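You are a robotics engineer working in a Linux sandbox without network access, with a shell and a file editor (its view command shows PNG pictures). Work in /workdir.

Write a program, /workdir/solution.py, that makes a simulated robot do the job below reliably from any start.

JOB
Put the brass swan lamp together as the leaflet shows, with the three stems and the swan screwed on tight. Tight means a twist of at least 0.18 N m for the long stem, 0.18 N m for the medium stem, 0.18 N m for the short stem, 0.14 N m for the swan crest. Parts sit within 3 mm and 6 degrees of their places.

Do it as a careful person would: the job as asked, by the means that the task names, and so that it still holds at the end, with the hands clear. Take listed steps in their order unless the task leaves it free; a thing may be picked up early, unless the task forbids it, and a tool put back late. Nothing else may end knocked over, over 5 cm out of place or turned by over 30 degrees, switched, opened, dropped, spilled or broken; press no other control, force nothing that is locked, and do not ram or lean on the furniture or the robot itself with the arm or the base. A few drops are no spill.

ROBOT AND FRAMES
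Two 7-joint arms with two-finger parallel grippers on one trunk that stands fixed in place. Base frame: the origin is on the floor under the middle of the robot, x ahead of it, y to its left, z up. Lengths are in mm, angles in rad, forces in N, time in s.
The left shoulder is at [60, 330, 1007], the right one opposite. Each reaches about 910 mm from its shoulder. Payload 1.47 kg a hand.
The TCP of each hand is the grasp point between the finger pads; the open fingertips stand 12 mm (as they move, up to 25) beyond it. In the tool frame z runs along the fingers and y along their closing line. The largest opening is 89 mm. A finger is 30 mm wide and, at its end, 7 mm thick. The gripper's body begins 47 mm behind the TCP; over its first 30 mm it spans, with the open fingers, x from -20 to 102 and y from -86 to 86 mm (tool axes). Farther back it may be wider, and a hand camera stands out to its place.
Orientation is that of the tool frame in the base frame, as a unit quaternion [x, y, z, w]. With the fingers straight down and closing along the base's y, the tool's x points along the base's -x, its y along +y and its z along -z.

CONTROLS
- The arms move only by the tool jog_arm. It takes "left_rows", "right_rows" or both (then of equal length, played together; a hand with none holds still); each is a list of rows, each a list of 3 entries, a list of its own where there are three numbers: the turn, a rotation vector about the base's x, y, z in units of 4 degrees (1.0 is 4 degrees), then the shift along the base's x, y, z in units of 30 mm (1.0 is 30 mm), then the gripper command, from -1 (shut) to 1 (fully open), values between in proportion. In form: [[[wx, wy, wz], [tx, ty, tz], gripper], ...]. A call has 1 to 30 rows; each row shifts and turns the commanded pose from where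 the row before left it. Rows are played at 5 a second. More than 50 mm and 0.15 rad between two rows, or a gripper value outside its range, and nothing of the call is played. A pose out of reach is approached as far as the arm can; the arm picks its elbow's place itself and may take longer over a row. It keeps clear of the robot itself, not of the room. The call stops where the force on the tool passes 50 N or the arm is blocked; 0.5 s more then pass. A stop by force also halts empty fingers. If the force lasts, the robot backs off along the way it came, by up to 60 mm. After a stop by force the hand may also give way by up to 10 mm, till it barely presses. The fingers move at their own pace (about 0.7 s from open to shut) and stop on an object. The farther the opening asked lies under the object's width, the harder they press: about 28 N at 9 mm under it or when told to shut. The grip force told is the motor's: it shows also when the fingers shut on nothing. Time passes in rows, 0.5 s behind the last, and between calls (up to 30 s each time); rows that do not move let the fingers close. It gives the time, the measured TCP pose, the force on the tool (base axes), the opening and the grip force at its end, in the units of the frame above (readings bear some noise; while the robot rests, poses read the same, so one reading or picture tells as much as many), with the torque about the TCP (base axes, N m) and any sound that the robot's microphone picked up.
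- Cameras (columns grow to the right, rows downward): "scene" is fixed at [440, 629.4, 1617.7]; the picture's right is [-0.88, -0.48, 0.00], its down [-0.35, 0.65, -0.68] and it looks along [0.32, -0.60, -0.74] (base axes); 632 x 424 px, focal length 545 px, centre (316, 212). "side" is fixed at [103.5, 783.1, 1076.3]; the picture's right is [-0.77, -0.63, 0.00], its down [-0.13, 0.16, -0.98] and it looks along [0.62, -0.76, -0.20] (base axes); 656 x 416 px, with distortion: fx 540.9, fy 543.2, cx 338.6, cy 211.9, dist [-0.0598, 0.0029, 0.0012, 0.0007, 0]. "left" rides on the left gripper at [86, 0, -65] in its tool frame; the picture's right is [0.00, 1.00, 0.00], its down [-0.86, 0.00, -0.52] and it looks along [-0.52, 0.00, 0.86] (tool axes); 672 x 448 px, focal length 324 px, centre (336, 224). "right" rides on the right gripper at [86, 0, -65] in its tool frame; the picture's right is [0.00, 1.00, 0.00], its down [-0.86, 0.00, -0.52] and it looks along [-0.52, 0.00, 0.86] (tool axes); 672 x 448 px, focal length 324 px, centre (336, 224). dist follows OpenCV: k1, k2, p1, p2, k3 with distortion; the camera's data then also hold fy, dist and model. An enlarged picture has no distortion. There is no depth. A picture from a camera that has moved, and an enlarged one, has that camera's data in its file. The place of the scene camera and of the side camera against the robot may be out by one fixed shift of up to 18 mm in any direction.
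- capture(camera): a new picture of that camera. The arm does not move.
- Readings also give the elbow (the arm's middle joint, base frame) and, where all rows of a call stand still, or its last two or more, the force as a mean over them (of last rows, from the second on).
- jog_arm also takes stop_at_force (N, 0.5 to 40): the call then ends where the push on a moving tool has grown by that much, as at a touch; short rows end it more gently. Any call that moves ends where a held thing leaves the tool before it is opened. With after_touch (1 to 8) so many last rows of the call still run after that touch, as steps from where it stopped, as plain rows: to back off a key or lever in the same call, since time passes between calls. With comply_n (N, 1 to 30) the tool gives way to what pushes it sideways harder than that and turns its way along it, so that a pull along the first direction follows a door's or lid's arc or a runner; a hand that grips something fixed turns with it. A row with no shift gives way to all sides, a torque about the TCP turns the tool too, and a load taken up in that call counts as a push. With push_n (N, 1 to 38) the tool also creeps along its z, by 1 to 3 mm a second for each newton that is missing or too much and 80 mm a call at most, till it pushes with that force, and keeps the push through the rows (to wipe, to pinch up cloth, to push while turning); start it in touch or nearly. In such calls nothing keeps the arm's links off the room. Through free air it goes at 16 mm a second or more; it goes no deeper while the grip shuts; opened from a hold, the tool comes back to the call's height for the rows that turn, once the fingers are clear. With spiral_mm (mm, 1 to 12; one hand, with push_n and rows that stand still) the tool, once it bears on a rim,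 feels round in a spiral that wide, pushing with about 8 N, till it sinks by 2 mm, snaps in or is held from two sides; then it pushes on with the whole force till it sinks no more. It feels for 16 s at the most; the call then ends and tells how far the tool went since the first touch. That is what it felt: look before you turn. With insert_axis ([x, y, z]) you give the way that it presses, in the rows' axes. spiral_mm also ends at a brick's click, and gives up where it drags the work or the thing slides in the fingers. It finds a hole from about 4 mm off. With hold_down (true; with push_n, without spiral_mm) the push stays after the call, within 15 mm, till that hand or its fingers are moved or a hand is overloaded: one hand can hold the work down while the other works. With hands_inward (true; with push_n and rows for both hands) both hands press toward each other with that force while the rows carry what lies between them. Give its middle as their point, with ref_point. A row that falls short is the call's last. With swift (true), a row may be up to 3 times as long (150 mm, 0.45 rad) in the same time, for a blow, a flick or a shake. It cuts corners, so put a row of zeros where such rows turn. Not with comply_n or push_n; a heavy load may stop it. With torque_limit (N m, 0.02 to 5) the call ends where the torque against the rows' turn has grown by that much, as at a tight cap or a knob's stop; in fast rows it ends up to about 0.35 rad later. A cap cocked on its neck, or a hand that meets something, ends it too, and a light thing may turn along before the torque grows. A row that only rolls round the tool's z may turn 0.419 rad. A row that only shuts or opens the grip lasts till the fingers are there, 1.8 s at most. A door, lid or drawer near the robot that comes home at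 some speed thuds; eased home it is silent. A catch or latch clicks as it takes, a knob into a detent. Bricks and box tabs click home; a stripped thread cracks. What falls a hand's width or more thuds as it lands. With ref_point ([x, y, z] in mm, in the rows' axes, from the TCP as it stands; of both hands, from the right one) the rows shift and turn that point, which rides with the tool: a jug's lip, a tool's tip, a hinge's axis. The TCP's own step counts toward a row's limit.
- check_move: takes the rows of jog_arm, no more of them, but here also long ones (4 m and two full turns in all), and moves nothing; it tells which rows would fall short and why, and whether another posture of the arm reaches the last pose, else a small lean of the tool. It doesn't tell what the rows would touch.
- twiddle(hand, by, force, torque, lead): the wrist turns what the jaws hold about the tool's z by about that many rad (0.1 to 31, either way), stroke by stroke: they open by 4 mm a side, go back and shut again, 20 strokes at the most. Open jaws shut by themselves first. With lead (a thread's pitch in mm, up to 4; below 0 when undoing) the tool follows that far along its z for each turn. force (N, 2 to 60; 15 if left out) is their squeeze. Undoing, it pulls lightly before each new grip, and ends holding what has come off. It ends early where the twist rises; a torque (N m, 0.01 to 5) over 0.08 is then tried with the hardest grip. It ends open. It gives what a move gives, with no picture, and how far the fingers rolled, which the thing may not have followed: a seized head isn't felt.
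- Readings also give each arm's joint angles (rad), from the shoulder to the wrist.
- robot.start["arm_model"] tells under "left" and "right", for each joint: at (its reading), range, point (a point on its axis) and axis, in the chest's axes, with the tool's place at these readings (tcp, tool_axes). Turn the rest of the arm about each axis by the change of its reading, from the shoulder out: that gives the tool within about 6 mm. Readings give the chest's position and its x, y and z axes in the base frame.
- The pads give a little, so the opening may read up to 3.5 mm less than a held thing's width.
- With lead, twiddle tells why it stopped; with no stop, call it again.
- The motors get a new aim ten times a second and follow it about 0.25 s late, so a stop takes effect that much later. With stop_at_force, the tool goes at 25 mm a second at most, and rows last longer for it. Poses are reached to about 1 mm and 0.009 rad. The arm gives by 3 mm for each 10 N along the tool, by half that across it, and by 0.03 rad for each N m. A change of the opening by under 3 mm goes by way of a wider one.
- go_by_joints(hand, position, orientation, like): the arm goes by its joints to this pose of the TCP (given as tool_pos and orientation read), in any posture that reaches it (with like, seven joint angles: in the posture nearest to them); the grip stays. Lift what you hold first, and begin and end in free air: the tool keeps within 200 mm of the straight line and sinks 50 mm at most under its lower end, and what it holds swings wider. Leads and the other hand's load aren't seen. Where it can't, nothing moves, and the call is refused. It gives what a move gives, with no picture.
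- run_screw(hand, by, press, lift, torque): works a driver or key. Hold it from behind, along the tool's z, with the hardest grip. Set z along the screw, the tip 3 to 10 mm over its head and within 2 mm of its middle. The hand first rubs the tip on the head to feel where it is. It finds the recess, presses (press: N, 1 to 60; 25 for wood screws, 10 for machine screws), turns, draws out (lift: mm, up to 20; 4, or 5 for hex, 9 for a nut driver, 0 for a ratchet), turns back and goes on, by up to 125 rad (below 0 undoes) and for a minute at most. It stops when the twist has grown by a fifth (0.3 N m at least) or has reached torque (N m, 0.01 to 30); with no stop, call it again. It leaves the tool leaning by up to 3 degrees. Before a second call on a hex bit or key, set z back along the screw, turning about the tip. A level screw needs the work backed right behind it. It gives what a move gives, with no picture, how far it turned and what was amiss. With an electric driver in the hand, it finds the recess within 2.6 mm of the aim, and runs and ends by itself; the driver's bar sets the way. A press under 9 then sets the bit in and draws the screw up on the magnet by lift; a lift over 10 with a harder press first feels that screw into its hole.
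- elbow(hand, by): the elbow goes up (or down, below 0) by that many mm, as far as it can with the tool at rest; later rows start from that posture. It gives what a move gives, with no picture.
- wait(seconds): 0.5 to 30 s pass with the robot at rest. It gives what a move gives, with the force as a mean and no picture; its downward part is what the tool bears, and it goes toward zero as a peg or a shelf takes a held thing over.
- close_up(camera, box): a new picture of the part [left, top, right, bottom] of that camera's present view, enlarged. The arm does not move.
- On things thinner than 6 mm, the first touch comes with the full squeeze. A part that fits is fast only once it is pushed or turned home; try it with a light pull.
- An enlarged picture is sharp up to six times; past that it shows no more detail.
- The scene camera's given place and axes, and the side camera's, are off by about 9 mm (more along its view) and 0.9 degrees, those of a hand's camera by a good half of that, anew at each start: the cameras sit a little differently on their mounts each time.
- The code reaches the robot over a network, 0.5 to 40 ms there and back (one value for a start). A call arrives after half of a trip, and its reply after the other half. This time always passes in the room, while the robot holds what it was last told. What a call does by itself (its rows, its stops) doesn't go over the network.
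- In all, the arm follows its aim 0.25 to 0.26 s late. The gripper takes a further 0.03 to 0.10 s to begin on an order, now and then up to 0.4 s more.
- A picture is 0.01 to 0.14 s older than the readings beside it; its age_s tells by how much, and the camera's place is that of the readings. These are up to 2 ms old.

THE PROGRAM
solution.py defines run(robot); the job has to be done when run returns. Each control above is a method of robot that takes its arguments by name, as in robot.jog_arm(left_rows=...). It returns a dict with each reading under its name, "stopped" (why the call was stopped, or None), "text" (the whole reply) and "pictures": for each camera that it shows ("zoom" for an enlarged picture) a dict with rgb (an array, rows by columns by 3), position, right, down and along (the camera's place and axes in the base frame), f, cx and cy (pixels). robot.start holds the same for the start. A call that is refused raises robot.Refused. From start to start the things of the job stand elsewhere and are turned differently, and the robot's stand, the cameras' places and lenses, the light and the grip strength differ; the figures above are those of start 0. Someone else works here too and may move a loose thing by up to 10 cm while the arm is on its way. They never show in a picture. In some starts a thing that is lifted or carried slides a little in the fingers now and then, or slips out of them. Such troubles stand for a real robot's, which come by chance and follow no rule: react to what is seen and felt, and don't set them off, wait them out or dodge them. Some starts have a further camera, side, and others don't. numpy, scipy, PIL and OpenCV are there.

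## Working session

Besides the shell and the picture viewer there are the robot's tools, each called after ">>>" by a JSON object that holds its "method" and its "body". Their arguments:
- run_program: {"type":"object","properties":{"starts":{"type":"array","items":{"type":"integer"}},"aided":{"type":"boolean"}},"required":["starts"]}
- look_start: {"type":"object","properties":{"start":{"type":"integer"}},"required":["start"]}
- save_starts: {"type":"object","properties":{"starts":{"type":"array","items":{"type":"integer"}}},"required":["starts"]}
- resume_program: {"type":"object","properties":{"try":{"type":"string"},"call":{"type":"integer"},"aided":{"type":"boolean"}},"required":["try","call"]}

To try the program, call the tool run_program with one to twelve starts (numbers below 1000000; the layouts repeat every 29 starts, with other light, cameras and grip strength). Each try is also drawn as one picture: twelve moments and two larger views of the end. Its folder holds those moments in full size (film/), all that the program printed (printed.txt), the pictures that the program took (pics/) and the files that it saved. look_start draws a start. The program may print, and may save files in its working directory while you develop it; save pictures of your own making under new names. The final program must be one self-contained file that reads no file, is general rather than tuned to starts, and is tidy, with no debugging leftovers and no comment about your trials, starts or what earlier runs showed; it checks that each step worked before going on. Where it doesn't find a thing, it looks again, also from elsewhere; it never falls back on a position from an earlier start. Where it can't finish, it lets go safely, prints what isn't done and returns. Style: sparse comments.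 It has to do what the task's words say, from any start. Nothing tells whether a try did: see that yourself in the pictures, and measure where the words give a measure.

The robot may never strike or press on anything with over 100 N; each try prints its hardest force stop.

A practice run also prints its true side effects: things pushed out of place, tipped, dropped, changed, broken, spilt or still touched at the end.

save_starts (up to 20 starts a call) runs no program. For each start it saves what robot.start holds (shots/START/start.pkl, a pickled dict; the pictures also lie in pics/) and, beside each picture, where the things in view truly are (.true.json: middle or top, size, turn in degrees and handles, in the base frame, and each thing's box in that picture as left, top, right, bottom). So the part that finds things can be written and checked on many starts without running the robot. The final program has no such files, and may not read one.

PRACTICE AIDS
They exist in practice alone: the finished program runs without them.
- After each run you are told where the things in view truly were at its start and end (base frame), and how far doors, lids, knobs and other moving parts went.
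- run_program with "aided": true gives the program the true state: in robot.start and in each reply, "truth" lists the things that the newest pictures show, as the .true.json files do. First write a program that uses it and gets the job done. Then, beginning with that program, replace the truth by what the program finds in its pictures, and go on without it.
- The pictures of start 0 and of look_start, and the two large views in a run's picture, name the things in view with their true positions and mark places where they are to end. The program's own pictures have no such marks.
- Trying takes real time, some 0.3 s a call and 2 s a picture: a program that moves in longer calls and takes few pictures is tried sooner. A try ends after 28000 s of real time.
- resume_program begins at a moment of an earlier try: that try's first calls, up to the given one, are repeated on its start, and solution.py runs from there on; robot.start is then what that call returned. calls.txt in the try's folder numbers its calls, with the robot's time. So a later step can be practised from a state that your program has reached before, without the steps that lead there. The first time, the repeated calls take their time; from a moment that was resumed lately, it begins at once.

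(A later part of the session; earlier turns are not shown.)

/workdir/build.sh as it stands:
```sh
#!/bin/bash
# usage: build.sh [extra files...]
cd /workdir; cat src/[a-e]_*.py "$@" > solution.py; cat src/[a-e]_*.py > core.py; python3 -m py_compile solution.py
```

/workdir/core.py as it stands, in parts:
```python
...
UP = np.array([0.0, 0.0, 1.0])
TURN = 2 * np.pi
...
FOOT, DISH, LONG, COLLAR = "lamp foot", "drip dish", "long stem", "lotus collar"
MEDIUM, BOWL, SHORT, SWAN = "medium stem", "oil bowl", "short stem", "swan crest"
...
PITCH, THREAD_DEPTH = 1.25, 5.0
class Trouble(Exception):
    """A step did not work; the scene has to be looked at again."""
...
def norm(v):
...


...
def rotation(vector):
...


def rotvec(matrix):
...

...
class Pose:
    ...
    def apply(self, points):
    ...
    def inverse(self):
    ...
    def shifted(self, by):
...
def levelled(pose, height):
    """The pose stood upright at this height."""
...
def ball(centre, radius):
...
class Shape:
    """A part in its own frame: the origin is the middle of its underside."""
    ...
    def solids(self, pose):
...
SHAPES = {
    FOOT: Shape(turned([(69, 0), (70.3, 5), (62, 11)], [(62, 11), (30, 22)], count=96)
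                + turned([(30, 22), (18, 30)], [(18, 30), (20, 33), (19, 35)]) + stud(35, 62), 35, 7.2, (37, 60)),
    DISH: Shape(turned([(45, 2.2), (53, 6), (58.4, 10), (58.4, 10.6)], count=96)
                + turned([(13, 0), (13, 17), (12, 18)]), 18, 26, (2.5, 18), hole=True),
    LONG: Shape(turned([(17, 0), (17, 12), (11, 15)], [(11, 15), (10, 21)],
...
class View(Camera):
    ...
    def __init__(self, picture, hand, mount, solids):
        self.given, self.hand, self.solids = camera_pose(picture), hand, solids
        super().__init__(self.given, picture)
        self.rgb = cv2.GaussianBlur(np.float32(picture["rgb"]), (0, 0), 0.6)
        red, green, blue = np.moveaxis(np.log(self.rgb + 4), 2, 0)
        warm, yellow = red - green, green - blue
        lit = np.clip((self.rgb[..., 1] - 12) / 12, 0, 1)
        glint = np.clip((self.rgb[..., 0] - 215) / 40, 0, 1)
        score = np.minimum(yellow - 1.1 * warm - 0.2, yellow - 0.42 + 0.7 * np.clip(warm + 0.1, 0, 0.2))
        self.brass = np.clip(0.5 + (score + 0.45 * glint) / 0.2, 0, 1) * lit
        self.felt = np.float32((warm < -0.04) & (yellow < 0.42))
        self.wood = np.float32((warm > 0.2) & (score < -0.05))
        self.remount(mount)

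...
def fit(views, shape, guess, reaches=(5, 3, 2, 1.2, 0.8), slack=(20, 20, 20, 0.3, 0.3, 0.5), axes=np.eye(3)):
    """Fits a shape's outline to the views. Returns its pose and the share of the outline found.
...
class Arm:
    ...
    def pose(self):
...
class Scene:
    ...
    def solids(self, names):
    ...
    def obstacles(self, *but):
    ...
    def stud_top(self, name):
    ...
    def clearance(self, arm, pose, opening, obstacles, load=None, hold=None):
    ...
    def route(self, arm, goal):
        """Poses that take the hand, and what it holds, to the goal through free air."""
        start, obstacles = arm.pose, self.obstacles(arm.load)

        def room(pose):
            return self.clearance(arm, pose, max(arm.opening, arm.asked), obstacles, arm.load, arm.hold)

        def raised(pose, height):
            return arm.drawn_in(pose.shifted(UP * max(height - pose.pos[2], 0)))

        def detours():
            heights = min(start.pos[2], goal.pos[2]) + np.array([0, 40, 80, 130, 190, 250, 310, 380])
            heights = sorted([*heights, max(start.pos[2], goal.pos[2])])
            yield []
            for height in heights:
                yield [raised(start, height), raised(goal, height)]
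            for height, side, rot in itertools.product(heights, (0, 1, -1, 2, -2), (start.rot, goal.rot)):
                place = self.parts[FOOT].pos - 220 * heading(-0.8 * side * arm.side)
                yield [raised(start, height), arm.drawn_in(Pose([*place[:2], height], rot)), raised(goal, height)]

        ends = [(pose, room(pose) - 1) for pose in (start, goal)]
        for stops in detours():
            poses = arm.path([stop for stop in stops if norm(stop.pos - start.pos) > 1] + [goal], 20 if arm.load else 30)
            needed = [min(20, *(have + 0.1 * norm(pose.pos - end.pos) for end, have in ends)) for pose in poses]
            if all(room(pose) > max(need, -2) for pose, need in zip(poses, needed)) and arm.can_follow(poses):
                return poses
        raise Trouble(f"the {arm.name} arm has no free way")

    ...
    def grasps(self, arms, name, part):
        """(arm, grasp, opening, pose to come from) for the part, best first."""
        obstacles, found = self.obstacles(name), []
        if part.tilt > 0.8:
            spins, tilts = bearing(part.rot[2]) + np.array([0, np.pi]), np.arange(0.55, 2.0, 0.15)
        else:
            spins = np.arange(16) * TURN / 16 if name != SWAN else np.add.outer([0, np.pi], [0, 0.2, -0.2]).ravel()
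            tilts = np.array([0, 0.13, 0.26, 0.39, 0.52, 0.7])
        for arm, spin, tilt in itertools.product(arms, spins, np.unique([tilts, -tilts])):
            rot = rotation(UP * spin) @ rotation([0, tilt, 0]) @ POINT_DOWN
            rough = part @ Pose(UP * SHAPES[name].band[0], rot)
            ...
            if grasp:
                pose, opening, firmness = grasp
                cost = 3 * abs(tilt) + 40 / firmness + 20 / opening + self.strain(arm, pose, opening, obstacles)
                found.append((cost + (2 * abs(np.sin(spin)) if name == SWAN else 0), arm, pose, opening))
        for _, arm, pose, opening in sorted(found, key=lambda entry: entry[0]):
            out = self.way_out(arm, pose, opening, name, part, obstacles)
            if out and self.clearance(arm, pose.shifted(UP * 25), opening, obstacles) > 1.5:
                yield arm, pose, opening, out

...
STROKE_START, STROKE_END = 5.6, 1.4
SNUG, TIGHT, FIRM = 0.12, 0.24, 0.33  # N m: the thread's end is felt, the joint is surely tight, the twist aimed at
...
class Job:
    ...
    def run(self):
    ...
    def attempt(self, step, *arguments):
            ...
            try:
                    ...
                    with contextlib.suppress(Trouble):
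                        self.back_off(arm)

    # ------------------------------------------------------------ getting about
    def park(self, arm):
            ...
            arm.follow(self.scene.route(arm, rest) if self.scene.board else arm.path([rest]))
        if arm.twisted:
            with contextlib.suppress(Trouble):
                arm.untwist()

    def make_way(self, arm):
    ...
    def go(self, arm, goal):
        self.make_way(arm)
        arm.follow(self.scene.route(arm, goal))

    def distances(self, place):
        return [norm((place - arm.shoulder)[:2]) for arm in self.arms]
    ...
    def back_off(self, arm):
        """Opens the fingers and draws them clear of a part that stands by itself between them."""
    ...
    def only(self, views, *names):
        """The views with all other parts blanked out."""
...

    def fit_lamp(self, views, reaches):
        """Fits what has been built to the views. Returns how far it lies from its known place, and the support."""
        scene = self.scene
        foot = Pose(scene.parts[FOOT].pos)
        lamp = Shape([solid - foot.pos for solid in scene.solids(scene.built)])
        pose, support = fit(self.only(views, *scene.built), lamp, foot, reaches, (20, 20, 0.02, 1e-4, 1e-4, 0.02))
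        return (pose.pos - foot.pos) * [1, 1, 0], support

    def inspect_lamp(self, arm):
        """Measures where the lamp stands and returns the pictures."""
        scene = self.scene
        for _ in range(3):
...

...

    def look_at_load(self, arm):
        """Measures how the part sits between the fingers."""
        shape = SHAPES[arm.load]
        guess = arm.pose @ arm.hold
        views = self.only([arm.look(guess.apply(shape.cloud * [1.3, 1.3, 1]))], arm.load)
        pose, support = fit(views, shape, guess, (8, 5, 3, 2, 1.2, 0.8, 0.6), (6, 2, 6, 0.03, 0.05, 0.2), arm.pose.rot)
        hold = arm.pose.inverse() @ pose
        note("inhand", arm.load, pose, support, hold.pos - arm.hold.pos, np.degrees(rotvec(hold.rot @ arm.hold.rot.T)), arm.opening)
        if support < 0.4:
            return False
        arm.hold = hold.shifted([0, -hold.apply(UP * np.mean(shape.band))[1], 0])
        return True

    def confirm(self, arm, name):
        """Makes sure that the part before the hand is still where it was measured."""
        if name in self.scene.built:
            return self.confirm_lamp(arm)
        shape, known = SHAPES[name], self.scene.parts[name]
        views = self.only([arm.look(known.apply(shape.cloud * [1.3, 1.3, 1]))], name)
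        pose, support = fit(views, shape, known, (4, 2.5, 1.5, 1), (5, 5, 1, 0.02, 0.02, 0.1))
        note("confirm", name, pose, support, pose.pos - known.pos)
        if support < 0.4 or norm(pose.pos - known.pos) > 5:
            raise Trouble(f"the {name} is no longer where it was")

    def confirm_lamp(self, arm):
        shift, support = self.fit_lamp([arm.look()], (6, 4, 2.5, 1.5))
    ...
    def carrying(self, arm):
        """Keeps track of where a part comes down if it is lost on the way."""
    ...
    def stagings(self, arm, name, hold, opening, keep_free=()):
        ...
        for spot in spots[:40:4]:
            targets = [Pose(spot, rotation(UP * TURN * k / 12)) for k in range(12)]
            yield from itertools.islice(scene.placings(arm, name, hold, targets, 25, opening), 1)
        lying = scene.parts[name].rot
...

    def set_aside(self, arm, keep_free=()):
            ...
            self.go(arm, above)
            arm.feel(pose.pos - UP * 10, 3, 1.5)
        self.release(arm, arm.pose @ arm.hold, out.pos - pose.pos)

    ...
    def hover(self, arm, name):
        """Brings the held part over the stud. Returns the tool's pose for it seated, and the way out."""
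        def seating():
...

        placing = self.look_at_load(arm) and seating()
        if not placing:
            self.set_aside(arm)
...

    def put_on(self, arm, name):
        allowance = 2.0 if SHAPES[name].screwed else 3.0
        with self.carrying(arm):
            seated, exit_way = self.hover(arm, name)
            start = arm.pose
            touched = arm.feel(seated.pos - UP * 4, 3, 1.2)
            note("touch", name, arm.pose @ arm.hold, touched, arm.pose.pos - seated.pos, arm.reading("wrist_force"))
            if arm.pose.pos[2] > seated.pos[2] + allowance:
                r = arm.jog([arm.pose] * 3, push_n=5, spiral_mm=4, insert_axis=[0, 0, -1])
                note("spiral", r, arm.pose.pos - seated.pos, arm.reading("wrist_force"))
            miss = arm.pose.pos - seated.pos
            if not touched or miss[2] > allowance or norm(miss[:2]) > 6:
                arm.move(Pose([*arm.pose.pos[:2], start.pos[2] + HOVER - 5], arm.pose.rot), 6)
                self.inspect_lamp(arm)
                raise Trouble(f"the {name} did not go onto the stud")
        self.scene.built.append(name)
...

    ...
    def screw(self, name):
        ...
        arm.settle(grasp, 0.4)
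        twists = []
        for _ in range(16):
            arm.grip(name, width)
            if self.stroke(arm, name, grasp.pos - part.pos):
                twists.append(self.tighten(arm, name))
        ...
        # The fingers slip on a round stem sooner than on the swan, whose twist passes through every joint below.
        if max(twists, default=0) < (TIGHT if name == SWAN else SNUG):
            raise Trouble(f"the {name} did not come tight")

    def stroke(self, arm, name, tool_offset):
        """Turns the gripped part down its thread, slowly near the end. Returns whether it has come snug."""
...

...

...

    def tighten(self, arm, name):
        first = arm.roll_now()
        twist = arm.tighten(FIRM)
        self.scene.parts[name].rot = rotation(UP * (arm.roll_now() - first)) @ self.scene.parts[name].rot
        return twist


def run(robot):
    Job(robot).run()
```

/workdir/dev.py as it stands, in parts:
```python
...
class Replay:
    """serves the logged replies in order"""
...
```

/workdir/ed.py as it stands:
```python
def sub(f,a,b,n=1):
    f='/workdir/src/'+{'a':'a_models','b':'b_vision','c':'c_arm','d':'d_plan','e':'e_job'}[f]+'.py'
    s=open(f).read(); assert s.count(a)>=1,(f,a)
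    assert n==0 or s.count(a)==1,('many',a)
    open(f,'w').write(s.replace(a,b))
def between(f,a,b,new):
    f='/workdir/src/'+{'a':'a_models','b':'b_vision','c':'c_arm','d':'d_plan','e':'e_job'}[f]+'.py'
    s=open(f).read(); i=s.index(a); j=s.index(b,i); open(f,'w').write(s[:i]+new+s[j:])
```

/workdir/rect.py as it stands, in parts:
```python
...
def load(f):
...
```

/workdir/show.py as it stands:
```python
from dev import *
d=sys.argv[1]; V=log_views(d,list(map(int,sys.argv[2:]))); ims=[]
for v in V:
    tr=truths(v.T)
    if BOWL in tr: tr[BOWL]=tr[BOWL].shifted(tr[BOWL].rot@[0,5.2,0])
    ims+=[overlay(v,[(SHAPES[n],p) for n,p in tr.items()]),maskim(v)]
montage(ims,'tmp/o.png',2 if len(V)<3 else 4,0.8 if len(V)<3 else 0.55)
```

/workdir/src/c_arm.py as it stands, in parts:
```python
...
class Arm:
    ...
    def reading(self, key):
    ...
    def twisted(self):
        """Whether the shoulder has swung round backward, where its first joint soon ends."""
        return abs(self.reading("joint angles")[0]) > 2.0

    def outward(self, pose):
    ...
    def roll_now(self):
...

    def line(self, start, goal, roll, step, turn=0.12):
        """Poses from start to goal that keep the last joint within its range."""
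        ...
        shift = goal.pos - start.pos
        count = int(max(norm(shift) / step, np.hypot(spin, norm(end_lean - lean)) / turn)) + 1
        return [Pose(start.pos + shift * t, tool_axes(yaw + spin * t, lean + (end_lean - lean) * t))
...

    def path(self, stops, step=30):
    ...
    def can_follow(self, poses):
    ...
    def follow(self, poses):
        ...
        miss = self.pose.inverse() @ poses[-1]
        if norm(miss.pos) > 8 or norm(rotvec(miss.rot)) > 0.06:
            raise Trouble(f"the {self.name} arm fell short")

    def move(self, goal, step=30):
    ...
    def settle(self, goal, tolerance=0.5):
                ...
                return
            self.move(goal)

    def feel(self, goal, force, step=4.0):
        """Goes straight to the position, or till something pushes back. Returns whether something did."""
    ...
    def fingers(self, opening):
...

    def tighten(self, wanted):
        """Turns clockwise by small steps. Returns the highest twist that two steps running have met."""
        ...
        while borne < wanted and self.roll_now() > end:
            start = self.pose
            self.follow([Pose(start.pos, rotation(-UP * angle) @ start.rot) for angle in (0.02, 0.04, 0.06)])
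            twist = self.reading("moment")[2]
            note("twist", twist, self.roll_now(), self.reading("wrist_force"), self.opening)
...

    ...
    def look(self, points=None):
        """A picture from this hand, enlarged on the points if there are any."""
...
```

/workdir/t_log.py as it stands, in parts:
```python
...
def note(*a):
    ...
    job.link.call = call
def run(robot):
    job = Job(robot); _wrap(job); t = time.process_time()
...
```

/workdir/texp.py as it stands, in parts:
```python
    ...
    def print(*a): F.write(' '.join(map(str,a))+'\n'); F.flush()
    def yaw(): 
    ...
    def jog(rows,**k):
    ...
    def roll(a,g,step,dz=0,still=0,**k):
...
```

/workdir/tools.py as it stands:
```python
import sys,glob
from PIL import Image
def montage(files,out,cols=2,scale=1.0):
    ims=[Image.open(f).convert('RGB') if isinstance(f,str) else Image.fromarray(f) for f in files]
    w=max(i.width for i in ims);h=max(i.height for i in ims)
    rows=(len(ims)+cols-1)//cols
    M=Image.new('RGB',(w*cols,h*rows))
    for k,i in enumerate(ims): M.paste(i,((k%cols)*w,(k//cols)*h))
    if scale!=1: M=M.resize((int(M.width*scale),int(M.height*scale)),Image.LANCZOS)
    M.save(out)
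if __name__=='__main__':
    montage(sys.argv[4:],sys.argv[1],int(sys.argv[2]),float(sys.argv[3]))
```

>>> {"method": "resume_program", "body": {"try": "016_start3", "call": 271}}

```text
start 3: the program ran to its end; ended at 430 s after 3 calls; force stops 0; side effects: none; picture: runs/017_start3/film.png
truly, at the start (base frame, mm): lamp foot middle [664.0, -59.0, 789.0], turned -117.0 degrees; drip dish middle [644.0, 110.0, 767.0], turned -90.0 degrees; lotus collar middle [509.0, 199.0, 764.0], turned -90.0 degrees; five-spout oil bowl middle [642.0, -260.0, 769.0], turned -90.0 degrees; long stem middle [583.0, 205.0, 806.0], turned -156.0 degrees; medium stem middle [557.0, -365.0, 801.0], turned 116.0 degrees; short stem middle [500.0, -92.0, 779.0], turned -132.0 degrees; swan crest middle [621.0, -460.0, 785.0], turned 88.0 degrees; green felt board middle [581.0, -71.0, 753.0], turned -90.0 degrees
truly, at the end (base frame, mm): lamp foot middle [545.0, -3.0, 789.0], turned -112.0 degrees; drip dish middle [546.0, -2.0, 802.0], turned -91.0 degrees; lotus collar middle [545.0, -3.0, 892.0], turned -105.0 degrees; five-spout oil bowl middle [642.0, -260.0, 769.0], turned -90.0 degrees; long stem middle [545.0, -3.0, 859.0], turned 164.0 degrees; medium stem middle [557.0, -365.0, 801.0], turned 116.0 degrees; short stem middle [500.0, -92.0, 779.0], turned -132.0 degrees; swan crest middle [621.0, -460.0, 785.0], turned 88.0 degrees; green felt board middle [581.0, -71.0, 753.0], turned -90.0 degrees; swan lamp leaflet middle [948.0, 122.0, 873.0], turned -86.0 degrees
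```

```bash
cd /workdir && cat runs/017*/o.txt; cat > tmp/body.py <<'E'
    def pp(t):
        r=S[0]; print(t,round(np.degrees(yaw()),1),r[h+'_tool_pos'],r[h+'_wrist_force'],r[h+'_moment'],(r['stopped'] or '')[-60:])
    op=2*42/89-1; pp('start')
    for k in range(4):
        jog([[Z,Z,-1]]); pp('grip')
        roll(-4.2,-1,0.3,-0.84,torque_limit=0.12); pp('stroke')
        if k>=2: jog([[Z,Z,-1]]*3,comply_n=1); pp('comply')
        jog([[Z,Z,op]]); 
        roll(4.2,op,0.38); pp('ret')
E
cat texp.py tmp/body.py > solution.py
```

```text
start -32.8 [545.0, -3.4, 911.0] [4.1, 8.7, 3.5] [0.05, 0.04, 0.0] 
comply -32.8 [545.0, -3.5, 911.0] [3.0, 8.6, 2.6] [0.09, 0.01, 0.0] 
open -32.8 [545.5, -3.5, 911.0] [1.1, -0.2, -0.6] [0.0, 0.01, 0.0] 
up -33.4 [540.8, -12.3, 948.9] [-0.1, 0.0, 0.0] [-0.01, 0.01, -0.05] 
```

>>> {"method": "resume_program", "body": {"try": "016_start4", "call": 488}}

```text
start 4: the program ran to its end; ended at 762 s after 18 calls; force stops 0; side effects: none; picture: runs/018_start4/film.png
truly, at the start (base frame, mm): lamp foot middle [655.0, 26.0, 789.0], turned -19.0 degrees; drip dish middle [631.0, 199.0, 767.0], turned -91.0 degrees; lotus collar middle [497.0, 292.0, 764.0], turned -91.0 degrees; five-spout oil bowl middle [618.0, -171.0, 769.0], turned -91.0 degrees; long stem middle [671.0, 291.0, 806.0], turned 108.0 degrees; medium stem middle [449.0, 102.0, 801.0], turned 41.0 degrees; short stem middle [423.0, -315.0, 779.0], turned -7.0 degrees; swan crest middle [410.0, -241.0, 785.0], turned -97.0 degrees; green felt board middle [562.0, 20.0, 753.0], turned -91.0 degrees
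truly, at the end (base frame, mm): lamp foot middle [570.0, 36.0, 789.0], turned -18.0 degrees; drip dish middle [570.0, 36.0, 802.0], turned -150.0 degrees; lotus collar middle [570.0, 36.0, 892.0], turned -121.0 degrees; five-spout oil bowl middle [565.0, 34.0, 964.0], turned -69.0 degrees; long stem middle [570.0, 36.0, 859.0], turned 65.0 degrees; medium stem middle [570.0, 36.0, 941.0], turned -1.0 degrees; short stem middle [570.0, 36.0, 997.0], turned -25.0 degrees; swan crest middle [411.0, -241.0, 785.0], turned -97.0 degrees; green felt board middle [563.0, 20.0, 753.0], turned -91.0 degrees; swan lamp leaflet middle [956.0, 162.0, 873.0], turned -73.0 degrees
```

```bash
cd /workdir && cat runs/018*/o.txt
```

```text
start 111.1 [571.0, 36.6, 1006.9] [-0.6, -0.3, -0.9] [0.01, 0.01, 0.0] 
grip 110.8 [569.3, 36.2, 1007.0] [-3.0, 0.7, -0.1] [-0.01, 0.1, -0.05] 
stroke -129.9 [569.1, 34.8, 1005.8] [-3.1, -4.3, 1.9] [-0.02, 0.07, 0.04] 
ret 111.0 [571.0, 36.7, 1005.5] [0.1, -0.6, 1.1] [0.01, 0.0, 0.02] 
grip 110.8 [569.6, 36.4, 1005.9] [-5.0, 0.4, 2.2] [0.0, 0.05, -0.01] 
stroke -129.9 [569.1, 35.1, 1004.7] [-1.4, -4.4, 2.2] [0.01, 0.06, 0.02] 
ret 111.1 [570.9, 37.2, 1003.7] [-1.4, -0.5, 0.2] [0.02, 0.01, 0.0] 
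grip 111.0 [569.3, 36.8, 1003.6] [-3.8, -0.5, 0.1] [0.0, 0.06, 0.01] 
stroke -130.0 [569.0, 34.4, 1002.6] [-3.3, -3.2, -0.3] [-0.02, 0.03, 0.05] 
comply -130.0 [569.0, 34.4, 1002.6] [-1.5, -2.6, 0.4] [-0.04, 0.01, 0.05] 
ret 110.9 [569.7, 36.9, 1002.2] [0.7, 0.9, -0.4] [0.0, 0.02, 0.03] 
grip 110.8 [569.2, 35.9, 1002.2] [0.3, 0.7, 0.6] [0.02, -0.05, -0.04] 
stroke -129.9 [569.7, 35.5, 1001.2] [1.1, -2.5, -1.8] [-0.04, 0.03, 0.03] 
comply -129.9 [569.7, 35.5, 1001.2] [-2.9, -0.4, 0.4] [-0.01, -0.06, -0.02] 
ret 111.0 [569.7, 34.4, 1001.7] [0.3, 0.0, -0.7] [-0.02, 0.0, -0.01] 
```

```bash
cd /workdir && ./build.sh t_log.py && cat > tmp/rp.py <<'E'
from dev import *
import core
d,stop=sys.argv[1],int(sys.argv[2])
R=Replay(d,stop); job=Job(R)
try: job.run()
except (StopIteration,RuntimeError) as e: print('stopped',R.i,repr(e))
job.link.robot=None
pickle.dump(job,open(f'tmp/job_{d}_{stop}.pkl','wb'))
E
(./py tmp/rp.py 016_start3 529 | tail -1) & ./py tmp/rp.py 016_start1 736 | tail -1; wait; cat > tmp/t.py <<'E'
from dev import *
job=pickle.load(open('tmp/job_016_start3_529.pkl','rb')); s=job.scene; arm=job.arms[0]
ob=s.obstacles(arm.load)
for h in range(0,260,20):
    p=arm.pose.shifted(UP*h); print(h,round(s.clearance(arm,p,22,ob,arm.load,arm.hold),1),round(s.clearance(arm,p,22,ob),1),end='; ')
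job=pickle.load(open('tmp/job_016_start1_736.pkl','rb')); s=job.scene; arm=job.arms[1]
print(arm.hold.pos,arm.hold.rot,arm.clear_opening)
st,L=pickle.load(open('runs/016_start3/log.pkl','rb')); print(L[269][2]['stopped'])
E
./py tmp/t.py;  ./py lg.py 016_start1 735 742 | cut -c1-330
```

```text
stopped 736 StopIteration()
stopped 529 StopIteration()
0 1.4 1.4; 20 -0.1 -0.1; 40 14.4 14.4; 60 22.0 22.0; 80 26.2 26.2; 100 37.6 37.6; 120 35.0 35.0; 140 33.9 33.9; 160 34.1 34.1; 180 35.5 35.5; 200 41.0 71.4; 220 41.0 258.6; 240 50.2 278.6; [ 1.23 -0.05 23.89] [[ 1.   -0.06 -0.03]
 [-0.06 -1.    0.01]
 [-0.03 -0.01 -1.  ]] 51
stopped in row 14 (left hand): the force on the tool changed by as much as was asked; the commanded pose now lies on the row's line, as far along as the tool got
735 close_up r
736 check_move r n=25 d=[-145.91  681.07  -58.83] w=[-0.03  0.03  1.66] g=-1.00 {} right hand would fall short: row 19, 20, 21, 22, 23, 24 (row 19: the arm would meet the other arm; short by 26.0 mm and 0.07 rad; no clear posture reaches the last pose from here; it does with the too
737 check_move r n=25 d=[-146.03  681.18  -58.83] w=[-0.03  0.03  1.4 ] g=-1.00 {} right hand would fall short: row 19, 20, 21, 22, 23, 24 (row 19: the arm would meet the other arm; short by 26.0 mm and 0.052 rad; no clear posture reaches the last pose from here; it does with the to
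738 check_move r n=25 d=[-145.76  681.01  -58.83] w=[-0.04  0.02  1.92] g=-1.00 {} right hand would fall short: row 19, 20, 21, 22, 23, 24 (row 19: the arm would meet the other arm; short by 26.0 mm and 0.07 rad; no clear posture reaches the last pose from here; it does with the too
739 check_move r n=25 d=[-146.12  681.31  -58.83] w=[-0.02  0.03  1.14] g=-1.00 {} right hand would fall short: row 19, 20, 21, 22, 23, 24 (row 19: the arm would meet the other arm; short by 25.0 mm and 0.035 rad; no clear posture reaches the last pose from here; it does with the to
740 check_move r n=25 d=[-145.6   680.98  -58.83] w=[-0.04  0.02  2.18] g=-1.00 {} right hand would fall short: row 19, 20, 21, 22, 23, 24 (row 19: the arm would meet the other arm; short by 26.0 mm and 0.087 rad; no clear posture reaches the last pose from here; it does with the to
741 check_move r n=25 d=[-146.18  681.46  -58.83] w=[-0.01  0.03  0.88] g=-1.00 {} right hand would fall short: row 19, 22, 23, 24, 25 (row 19: the arm would meet the other arm; short by 8.0 mm and 0.017 rad; no clear posture reaches the last pose from here; it does with the tool tu
742 close_up r
```

```bash
cd /workdir && python3 - <<'E'
from ed import *
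sub('b',"glint = np.clip((self.rgb[..., 0] - 215) / 40, 0, 1)","glint = np.clip((self.rgb[..., 0] / max(self.rgb[..., 0].max(), 200) - 0.84) / 0.13, 0, 1)")
sub('b',"(score + 0.45 * glint)","(score + 0.5 * glint)")
sub('c',"if norm(miss.pos) > 8 or","if norm(miss.pos) > 12 or")
sub('c',"""                return
            self.move(goal)
""","""                return
            self.move(goal.shifted(-0.3 * np.clip(miss, -2, 2)))
""")
sub('c',"""    def tighten(self, wanted):""","""    def spin(self, angles, drops=None, **options):
        \"\"\"Rolls the tool about the vertical through the angles, sinking by the drops.\"\"\"
        start, drops = self.pose, np.zeros(len(angles)) if drops is None else drops
        return self.jog([Pose(start.pos - UP * drop, rotation(UP * angle) @ start.rot)
                         for angle, drop in zip(angles, drops)], **options)

    def tighten(self, wanted):""")
sub('c',"""            start = self.pose
            self.follow([Pose(start.pos, rotation(-UP * angle) @ start.rot) for angle in (0.02, 0.04, 0.06)])
""","""            self.spin([-0.02, -0.04, -0.06])
""")
sub('c',"def line(self, start, goal, roll, step, turn=0.12):","def line(self, start, goal, roll, step):")
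sub('c',"norm(end_lean - lean)) / turn))","norm(end_lean - lean)) / 0.12))")
between('e',"            if self.stroke(arm, name, grasp","        self.back_off(arm)\n        height",'''            first = arm.roll_now()
            if self.stroke(arm, name):
                twists.append(arm.tighten(FIRM))
                note("tightened", name, twists)
            part.rot = rotation(UP * (arm.roll_now() - first)) @ part.rot
            if max(twists) > TIGHT or sum(twist > SNUG for twist in twists) == 3:
                break
            arm.fingers(opening)
            back = STROKE_START - arm.roll_now()
            back = back // np.pi * np.pi if name == SWAN else back
            arm.spin(np.linspace(0, back, int(abs(back) / 0.38) + 2)[1:])
''')
sub('e',"        twists = []\n","        twists = [0.0]\n")
sub('e',"max(twists, default=0)","max(twists)")
between('e',"    def stroke(self","def run(robot)",'''    def stroke(self, arm, name):
        """Turns the gripped part down its thread, slowly near the end. Returns whether it has come snug."""
        part, seat, first = self.scene.parts[name], self.scene.seat(name), arm.roll_now()
        height, angles = part.pos[2] - seat[2], [0.03]
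        while angles[-1] < first - STROKE_END:
            step = 0.3 if height - angles[-1] * PITCH / TURN > 0.25 else 0.08
            angles.append(min(angles[-1] + step, first - STROKE_END))
        angles = np.array(angles)
        stopped = arm.spin(-angles, np.minimum(angles * PITCH / TURN, height), torque_limit=SNUG)
        height = max(height - (first - arm.roll_now()) * PITCH / TURN, 0)
        part.pos = seat + UP * height
        note("stroke", first, arm.roll_now(), height, arm.pose.pos - part.pos, arm.reading("wrist_force"), arm.reading("moment"), arm.opening, bool(stopped))
        return height < 2 and (bool(stopped) or arm.reading("moment")[2] > SNUG)


''')
# lamp
between('e',"    def fit_lamp(self","    def inspect_lamp",'''    def fit_lamp(self, views, reaches):
        """Fits what has been built to the views. Returns how far it lies from its known place, and the support."""
        scene = self.scene
        foot, names = Pose(scene.parts[FOOT].pos), [name for name in scene.built if name != SWAN]
        lamp = Shape([solid - foot.pos for solid in scene.solids(names)])
        pose, support = fit(self.only(views, *names), lamp, foot, reaches, (20, 20, 0.02, 1e-4, 1e-4, 0.1))
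        if BOWL in names and support > 0.45:
            scene.parts[BOWL].rot = levelled(pose, 0).rot @ scene.parts[BOWL].rot
        return (pose.pos - foot.pos) * [1, 1, 0], support

''')
between('e',"    def look_at_load(self","    def confirm(self",'''    def look_at_load(self, arm):
        """Measures how the part sits between the fingers. Returns whether they still hold it well."""
        shape, known = SHAPES[arm.load], arm.pose @ arm.hold
        views = self.only([arm.look(known.apply(shape.cloud * [1.3, 1.3, 1]))], arm.load)
        # The camera sees the swan end-on, which tells little about its distance.
        firm = (0.03 if arm.load == SWAN else 6, 2, 6, 0.03, 0.05, 0.2)
        pose, support = fit(views, shape, known, (8, 5, 3, 2, 1.2, 0.8, 0.6), firm, arm.pose.rot)
        if support < 0.6:
            views = self.only([arm.look(ball(known.apply(shape.middle) - UP * 15, max(shape.radius, 30) + 20))], arm.load)
            fits = [fit(views, shape, known.shifted(-UP * slide), (8, 5, 3, 2, 1.2, 0.8), (6, 2, 6, 0.1, 0.2, 0.2),
                        arm.pose.rot) for slide in (0, 8, 16, 24, 32)]
            pose, support = max(fits + [(pose, support)], key=lambda entry: entry[1])
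        hold = arm.pose.inverse() @ pose
        note("inhand", arm.load, pose, support, hold.pos - arm.hold.pos, np.degrees(rotvec(hold.rot @ arm.hold.rot.T)), arm.opening)
        if support > 0.4:
            arm.hold = hold.shifted([0, -hold.apply(UP * np.mean(shape.band))[1], 0])
        return support > 0.4 and abs(arm.opening - shape.width) < 4.5

''')
sub('e','''            raise Trouble(f"the {name} is no longer where it was")
''','''            raise Trouble(f"the {name} is no longer where it was")
        known.pos = pose.pos
''')
sub('e',"(4, 2.5, 1.5, 1), (5, 5, 1, 0.02, 0.02, 0.1))","(4, 2.5, 1.5, 1), (5, 5, 0.05, 0.002, 0.002, 0.1))")
sub('e','''        placing = self.look_at_load(arm) and seating()
''','''        self.make_way(arm)
        placing = self.look_at_load(arm) and seating()
''')
between('e',"    def put_on(self","                arm.move(Pose([*arm.pose",'''    def put_on(self, arm, name):
        with self.carrying(arm):
            seated, exit_way = self.hover(arm, name)
            start, stud = arm.pose, (self.scene.stud_top(name) - (seated @ arm.hold).pos)[2]
            touched = arm.feel(seated.pos - UP * 4, 3, 1.2)
            note("touch", name, arm.pose @ arm.hold, touched, arm.pose.pos - seated.pos, arm.reading("wrist_force"))
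            if arm.pose.pos[2] > seated.pos[2] + max(stud - 5, 1.5):
                r = arm.jog([arm.pose] * 3, push_n=5, spiral_mm=4, insert_axis=[0, 0, -1])
                note("spiral", r and r[30:70], arm.pose.pos - seated.pos, arm.reading("wrist_force"))
            if arm.pose.pos[2] > seated.pos[2] + 1.5:
                touched = arm.feel(np.r_[arm.pose.pos[:2], seated.pos[2] - 4], 7, 1.2)
                note("press", touched, arm.pose.pos - seated.pos, arm.reading("wrist_force"))
            miss = arm.pose.pos - seated.pos
            if not touched or miss[2] > (2.4 if SHAPES[name].screwed else 3.5) or norm(miss[:2]) > 6:
''')
sub('e',"targets = [Pose(spot, rotation(UP * TURN * k / 12))","targets = [Pose(spot + UP * 4, rotation(UP * TURN * k / 12))")
sub('e',"arm.feel(pose.pos - UP * 10, 3, 1.5)","arm.feel(pose.pos - UP * 14, 3, 1.5)")
sub('e',"hold, targets, 25, opening), 1)","hold, targets, 35, opening), 1)")
# routes and grasps
between('d',"        ends = [(pose, room(pose) - 1)","        raise Trouble(f\"the {arm.name} arm has no free way",'''        ends = [(pose, room(pose)) for pose in (start, goal)]
        for (margin, give), stops in itertools.product(((20, 1), (5, 6)), detours()):
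            poses = arm.path([stop for stop in stops if norm(stop.pos - start.pos) > 1] + [goal], 20 if arm.load else 30)
            needed = [min(margin, *(have - give + 0.1 * norm(pose.pos - end.pos) for end, have in ends)) for pose in poses]
            if all(room(pose) > max(need, -2) for pose, need in zip(poses, needed)) and arm.can_follow(poses):
                return poses
''')
sub('d',"""                found.append((cost + (2 * abs(np.sin(spin)) if name == SWAN else 0), arm, pose, opening))
""","""                rising = min(self.clearance(arm, pose.shifted(UP * h), opening, obstacles) for h in (20, 40, 70))
                cost += max(0, 1 - rising / 12) + (2 * abs(np.sin(spin)) if name == SWAN else 0)
                if rising > 2:
                    found.append((cost, arm, pose, opening))
""")
sub('d',"if out and self.clearance(arm, pose.shifted(UP * 25), opening, obstacles) > 1.5:","if out:")
sub('c',"""        return abs(self.reading("joint angles")[0]) > 2.0
""","""        swung, raised = self.reading("joint angles")[:2]
        return raised < 0 and abs(swung) > 1.5
""")
sub('e',"""        if arm.twisted:
            with contextlib""","""        if arm.reading("joint angles")[1] < 0:
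            with contextlib""")
sub('e',"""            self.make_way(arm)
            arm.asked = 4.0
""","""            self.make_way(arm)
            self.park(arm)
            arm.asked = 4.0
""")
E
./build.sh t_log.py; ./py show.py 016_start1 588 591 10 14
```

```text
(no output)
```

View /workdir/tmp/o.png

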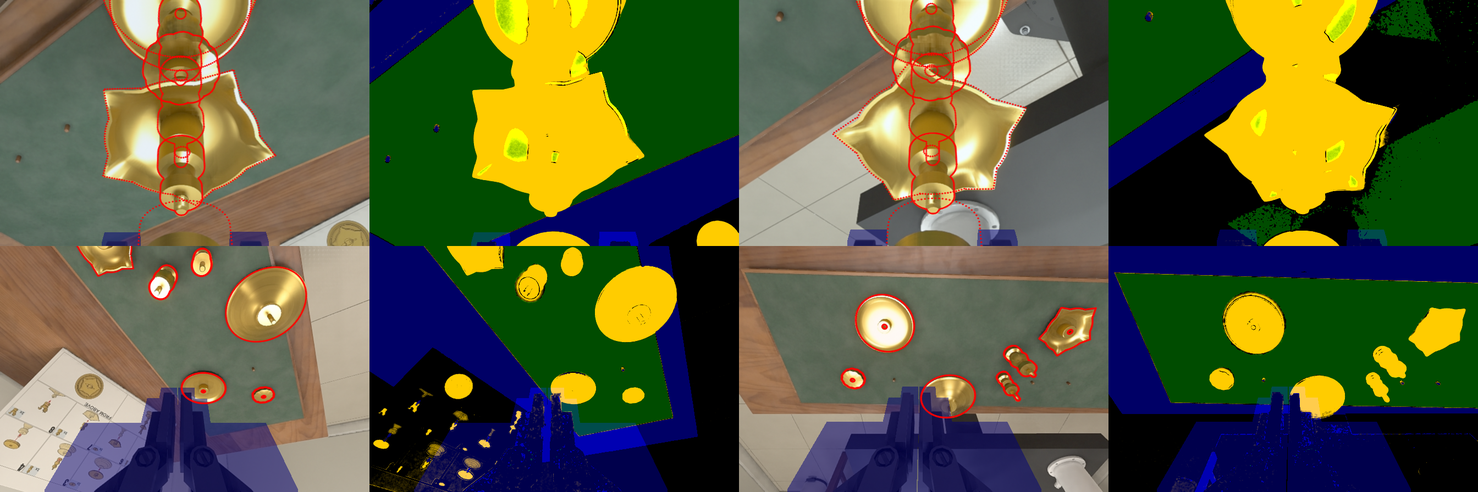

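```bash
cd /workdir && for d in 015_start0 015_start13 016_start1 016_start3 016_start4 016_start14; do echo $d $(ls runs/$d/pics/*.png | wc -l) $(stat -c %y runs/$d/pics/* | sort | sed -n '1p;$p' | cut -c12-19) $(stat -c %y runs/$d/notes.txt runs/$d/film.png| cut -c12-19) $(tail -1 runs/$d/notes.txt); done; nproc; uptime; du -sh runs; df -h . | tail -1
```

```text
015_start0 92 00:00:00 00:00:00 16:13:42 00:00:00 [444] end 645.60 cpu 18.29
015_start13 103 00:00:00 00:00:00 16:25:23 00:00:00 [748] end 1096.20 cpu 40.57
016_start1 132 00:00:00 00:00:00 17:05:44 00:00:00 [764] end 1195.60 cpu 62.58
016_start3 111 00:00:00 00:00:00 16:52:58 00:00:00 [547] end 873.30 cpu 114.07
016_start4 122 00:00:00 00:00:00 17:00:56 00:00:00 [704] end 1121.40 cpu 68.20
016_start14 32 00:00:00 00:00:00 16:32:00 00:00:00 [71] end 114.80 cpu 1.07
2
 17:46:13 up  4:21,  0 users,  load average: 0.26, 0.36, 0.17
1.1G	runs
/dev/vda        252G  2.6G   79G   4% /
```

>>> {"method": "run_program", "body": {"starts": [14,8,9,22], "aided": true}}

```text
start 14: the program ran to its end; ended at 965 s after 624 calls; force stops 0; side effects: none; picture: runs/019_start14/film.png
truly, at the start (base frame, mm): lamp foot middle [491.0, 113.0, 789.0], turned 33.0 degrees; drip dish middle [600.0, 304.0, 767.0], turned -89.0 degrees; lotus collar middle [464.0, 392.0, 764.0], turned -89.0 degrees; five-spout oil bowl middle [599.0, -66.0, 769.0], turned -89.0 degrees; long stem middle [675.0, 183.0, 806.0], turned 24.0 degrees; medium stem middle [658.0, 56.0, 801.0], turned 94.0 degrees; short stem middle [336.0, -87.0, 752.0], turned 89.0 degrees; swan crest middle [329.0, -142.0, 748.0], turned 80.0 degrees; green felt board middle [537.0, 123.0, 753.0], turned -89.0 degrees
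truly, at the end (base frame, mm): lamp foot middle [492.0, 113.0, 789.0], turned 32.0 degrees; drip dish middle [492.0, 113.0, 802.0], turned -117.0 degrees; lotus collar middle [492.0, 113.0, 892.0], turned -126.0 degrees; five-spout oil bowl middle [487.0, 112.0, 964.0], turned -76.0 degrees; long stem middle [492.0, 113.0, 859.0], turned 17.0 degrees; medium stem middle [492.0, 113.0, 941.0], turned 46.0 degrees; short stem middle [492.0, 113.0, 996.0], turned -151.0 degrees; swan crest middle [493.0, 115.0, 1036.0], turned -111.0 degrees
Trying again: the lotus collar is no longer where it was.
Trying again: the oil bowl did not go onto the stud.
Trying again: the oil bowl did not go onto the stud.
Trying again: the oil bowl did not go onto the stud.
The lamp is assembled and tight.

start 8: the program ran to its end; ended at 909 s after 567 calls; force stops 0; side effects: none; picture: runs/019_start8/film.png
truly, at the start (base frame, mm): lamp foot middle [546.0, 106.0, 789.0], turned -64.0 degrees; drip dish middle [747.0, 251.0, 767.0], turned -92.0 degrees; lotus collar middle [616.0, 347.0, 764.0], turned -92.0 degrees; five-spout oil bowl middle [726.0, -118.0, 769.0], turned -92.0 degrees; long stem middle [824.0, 68.0, 806.0], turned -45.0 degrees; medium stem middle [559.0, -83.0, 801.0], turned 25.0 degrees; short stem middle [609.0, -31.0, 779.0], turned -73.0 degrees; swan crest middle [740.0, -250.0, 785.0], turned 36.0 degrees; green felt board middle [674.0, 74.0, 753.0], turned -92.0 degrees
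truly, at the end (base frame, mm): lamp foot middle [545.0, 107.0, 789.0], turned -65.0 degrees; drip dish middle [546.0, 107.0, 802.0], turned -86.0 degrees; lotus collar middle [545.0, 107.0, 892.0], turned -127.0 degrees; five-spout oil bowl middle [540.0, 106.0, 964.0], turned -75.0 degrees; long stem middle [545.0, 107.0, 859.0], turned -61.0 degrees; medium stem middle [545.0, 107.0, 941.0], turned 10.0 degrees; short stem middle [545.0, 107.0, 996.0], turned -107.0 degrees; swan crest middle [544.0, 106.0, 1036.0], turned 39.0 degrees
Trying again: the drip dish slipped out of the fingers.
The lamp is assembled and tight.

start 9: the program ran to its end; ended at 1010 s after 582 calls; force stops 0; side effects: none; picture: runs/019_start9/film.png
truly, at the start (base frame, mm): lamp foot middle [701.0, -37.0, 789.0], turned 28.0 degrees; drip dish middle [681.0, 130.0, 767.0], turned -91.0 degrees; lotus collar middle [548.0, 223.0, 764.0], turned -91.0 degrees; five-spout oil bowl middle [668.0, -240.0, 769.0], turned -91.0 degrees; long stem middle [558.0, -90.0, 806.0], turned 88.0 degrees; medium stem middle [511.0, -27.0, 801.0], turned -65.0 degrees; short stem middle [558.0, -360.0, 779.0], turned -128.0 degrees; swan crest middle [500.0, -244.0, 785.0], turned -149.0 degrees; green felt board middle [612.0, -48.0, 753.0], turned -91.0 degrees
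truly, at the end (base frame, mm): lamp foot middle [602.0, 8.0, 789.0], turned 22.0 degrees; drip dish middle [601.0, 8.0, 802.0], turned -85.0 degrees; lotus collar middle [602.0, 8.0, 892.0], turned -110.0 degrees; five-spout oil bowl middle [597.0, 7.0, 964.0], turned -77.0 degrees; long stem middle [602.0, 8.0, 859.0], turned 128.0 degrees; medium stem middle [602.0, 8.0, 941.0], turned 44.0 degrees; short stem middle [602.0, 8.0, 996.0], turned -73.0 degrees; swan crest middle [602.0, 10.0, 1036.0], turned -100.0 degrees
Trying again: the medium stem sat badly in the fingers.
The lamp is assembled and tight.

start 22: the program ran to its end; ended at 603 s after 398 calls; force stops 0; side effects: none; picture: runs/019_start22/film.png
truly, at the start (base frame, mm): lamp foot middle [684.0, -71.0, 789.0], turned -145.0 degrees; drip dish middle [730.0, 98.0, 767.0], turned -91.0 degrees; lotus collar middle [595.0, 189.0, 764.0], turned -91.0 degrees; five-spout oil bowl middle [721.0, -272.0, 769.0], turned -91.0 degrees; long stem middle [824.0, 124.0, 806.0], turned 132.0 degrees; medium stem middle [523.0, 4.0, 801.0], turned 74.0 degrees; short stem middle [594.0, -201.0, 779.0], turned -129.0 degrees; swan crest middle [559.0, -430.0, 785.0], turned -42.0 degrees; green felt board middle [663.0, -81.0, 753.0], turned -91.0 degrees
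truly, at the end (base frame, mm): lamp foot middle [569.0, -95.0, 789.0], turned -136.0 degrees; drip dish middle [569.0, -95.0, 804.0], turned -104.0 degrees; lotus collar middle [595.0, 189.0, 764.0], turned -91.0 degrees; five-spout oil bowl middle [721.0, -272.0, 769.0], turned -91.0 degrees; long stem middle [633.0, -151.0, 790.0], turned -72.0 degrees; medium stem middle [523.0, 4.0, 801.0], turned 74.0 degrees; short stem middle [594.0, -201.0, 779.0], turned -129.0 degrees; swan crest middle [559.0, -430.0, 785.0], turned -42.0 degrees
Trying again: the lamp cannot be made out.
Trying again: the lamp cannot be made out.
Trying again: the lamp cannot be made out.
Trying again: the lamp cannot be made out.
Trying again: the lamp cannot be made out.
Trying again: the lamp cannot be made out.
Stopped: the lamp cannot be made out. Not done: long stem, lotus collar, medium stem, oil bowl, short stem, swan crest.
```

```bash
cd /workdir; tail -qn1 runs/019*/notes.txt
```

```text
[624] end 965.10 cpu 54.31
[398] end 603.40 cpu 52.19
[567] end 909.00 cpu 56.45
[582] end 1010.10 cpu 85.35
```

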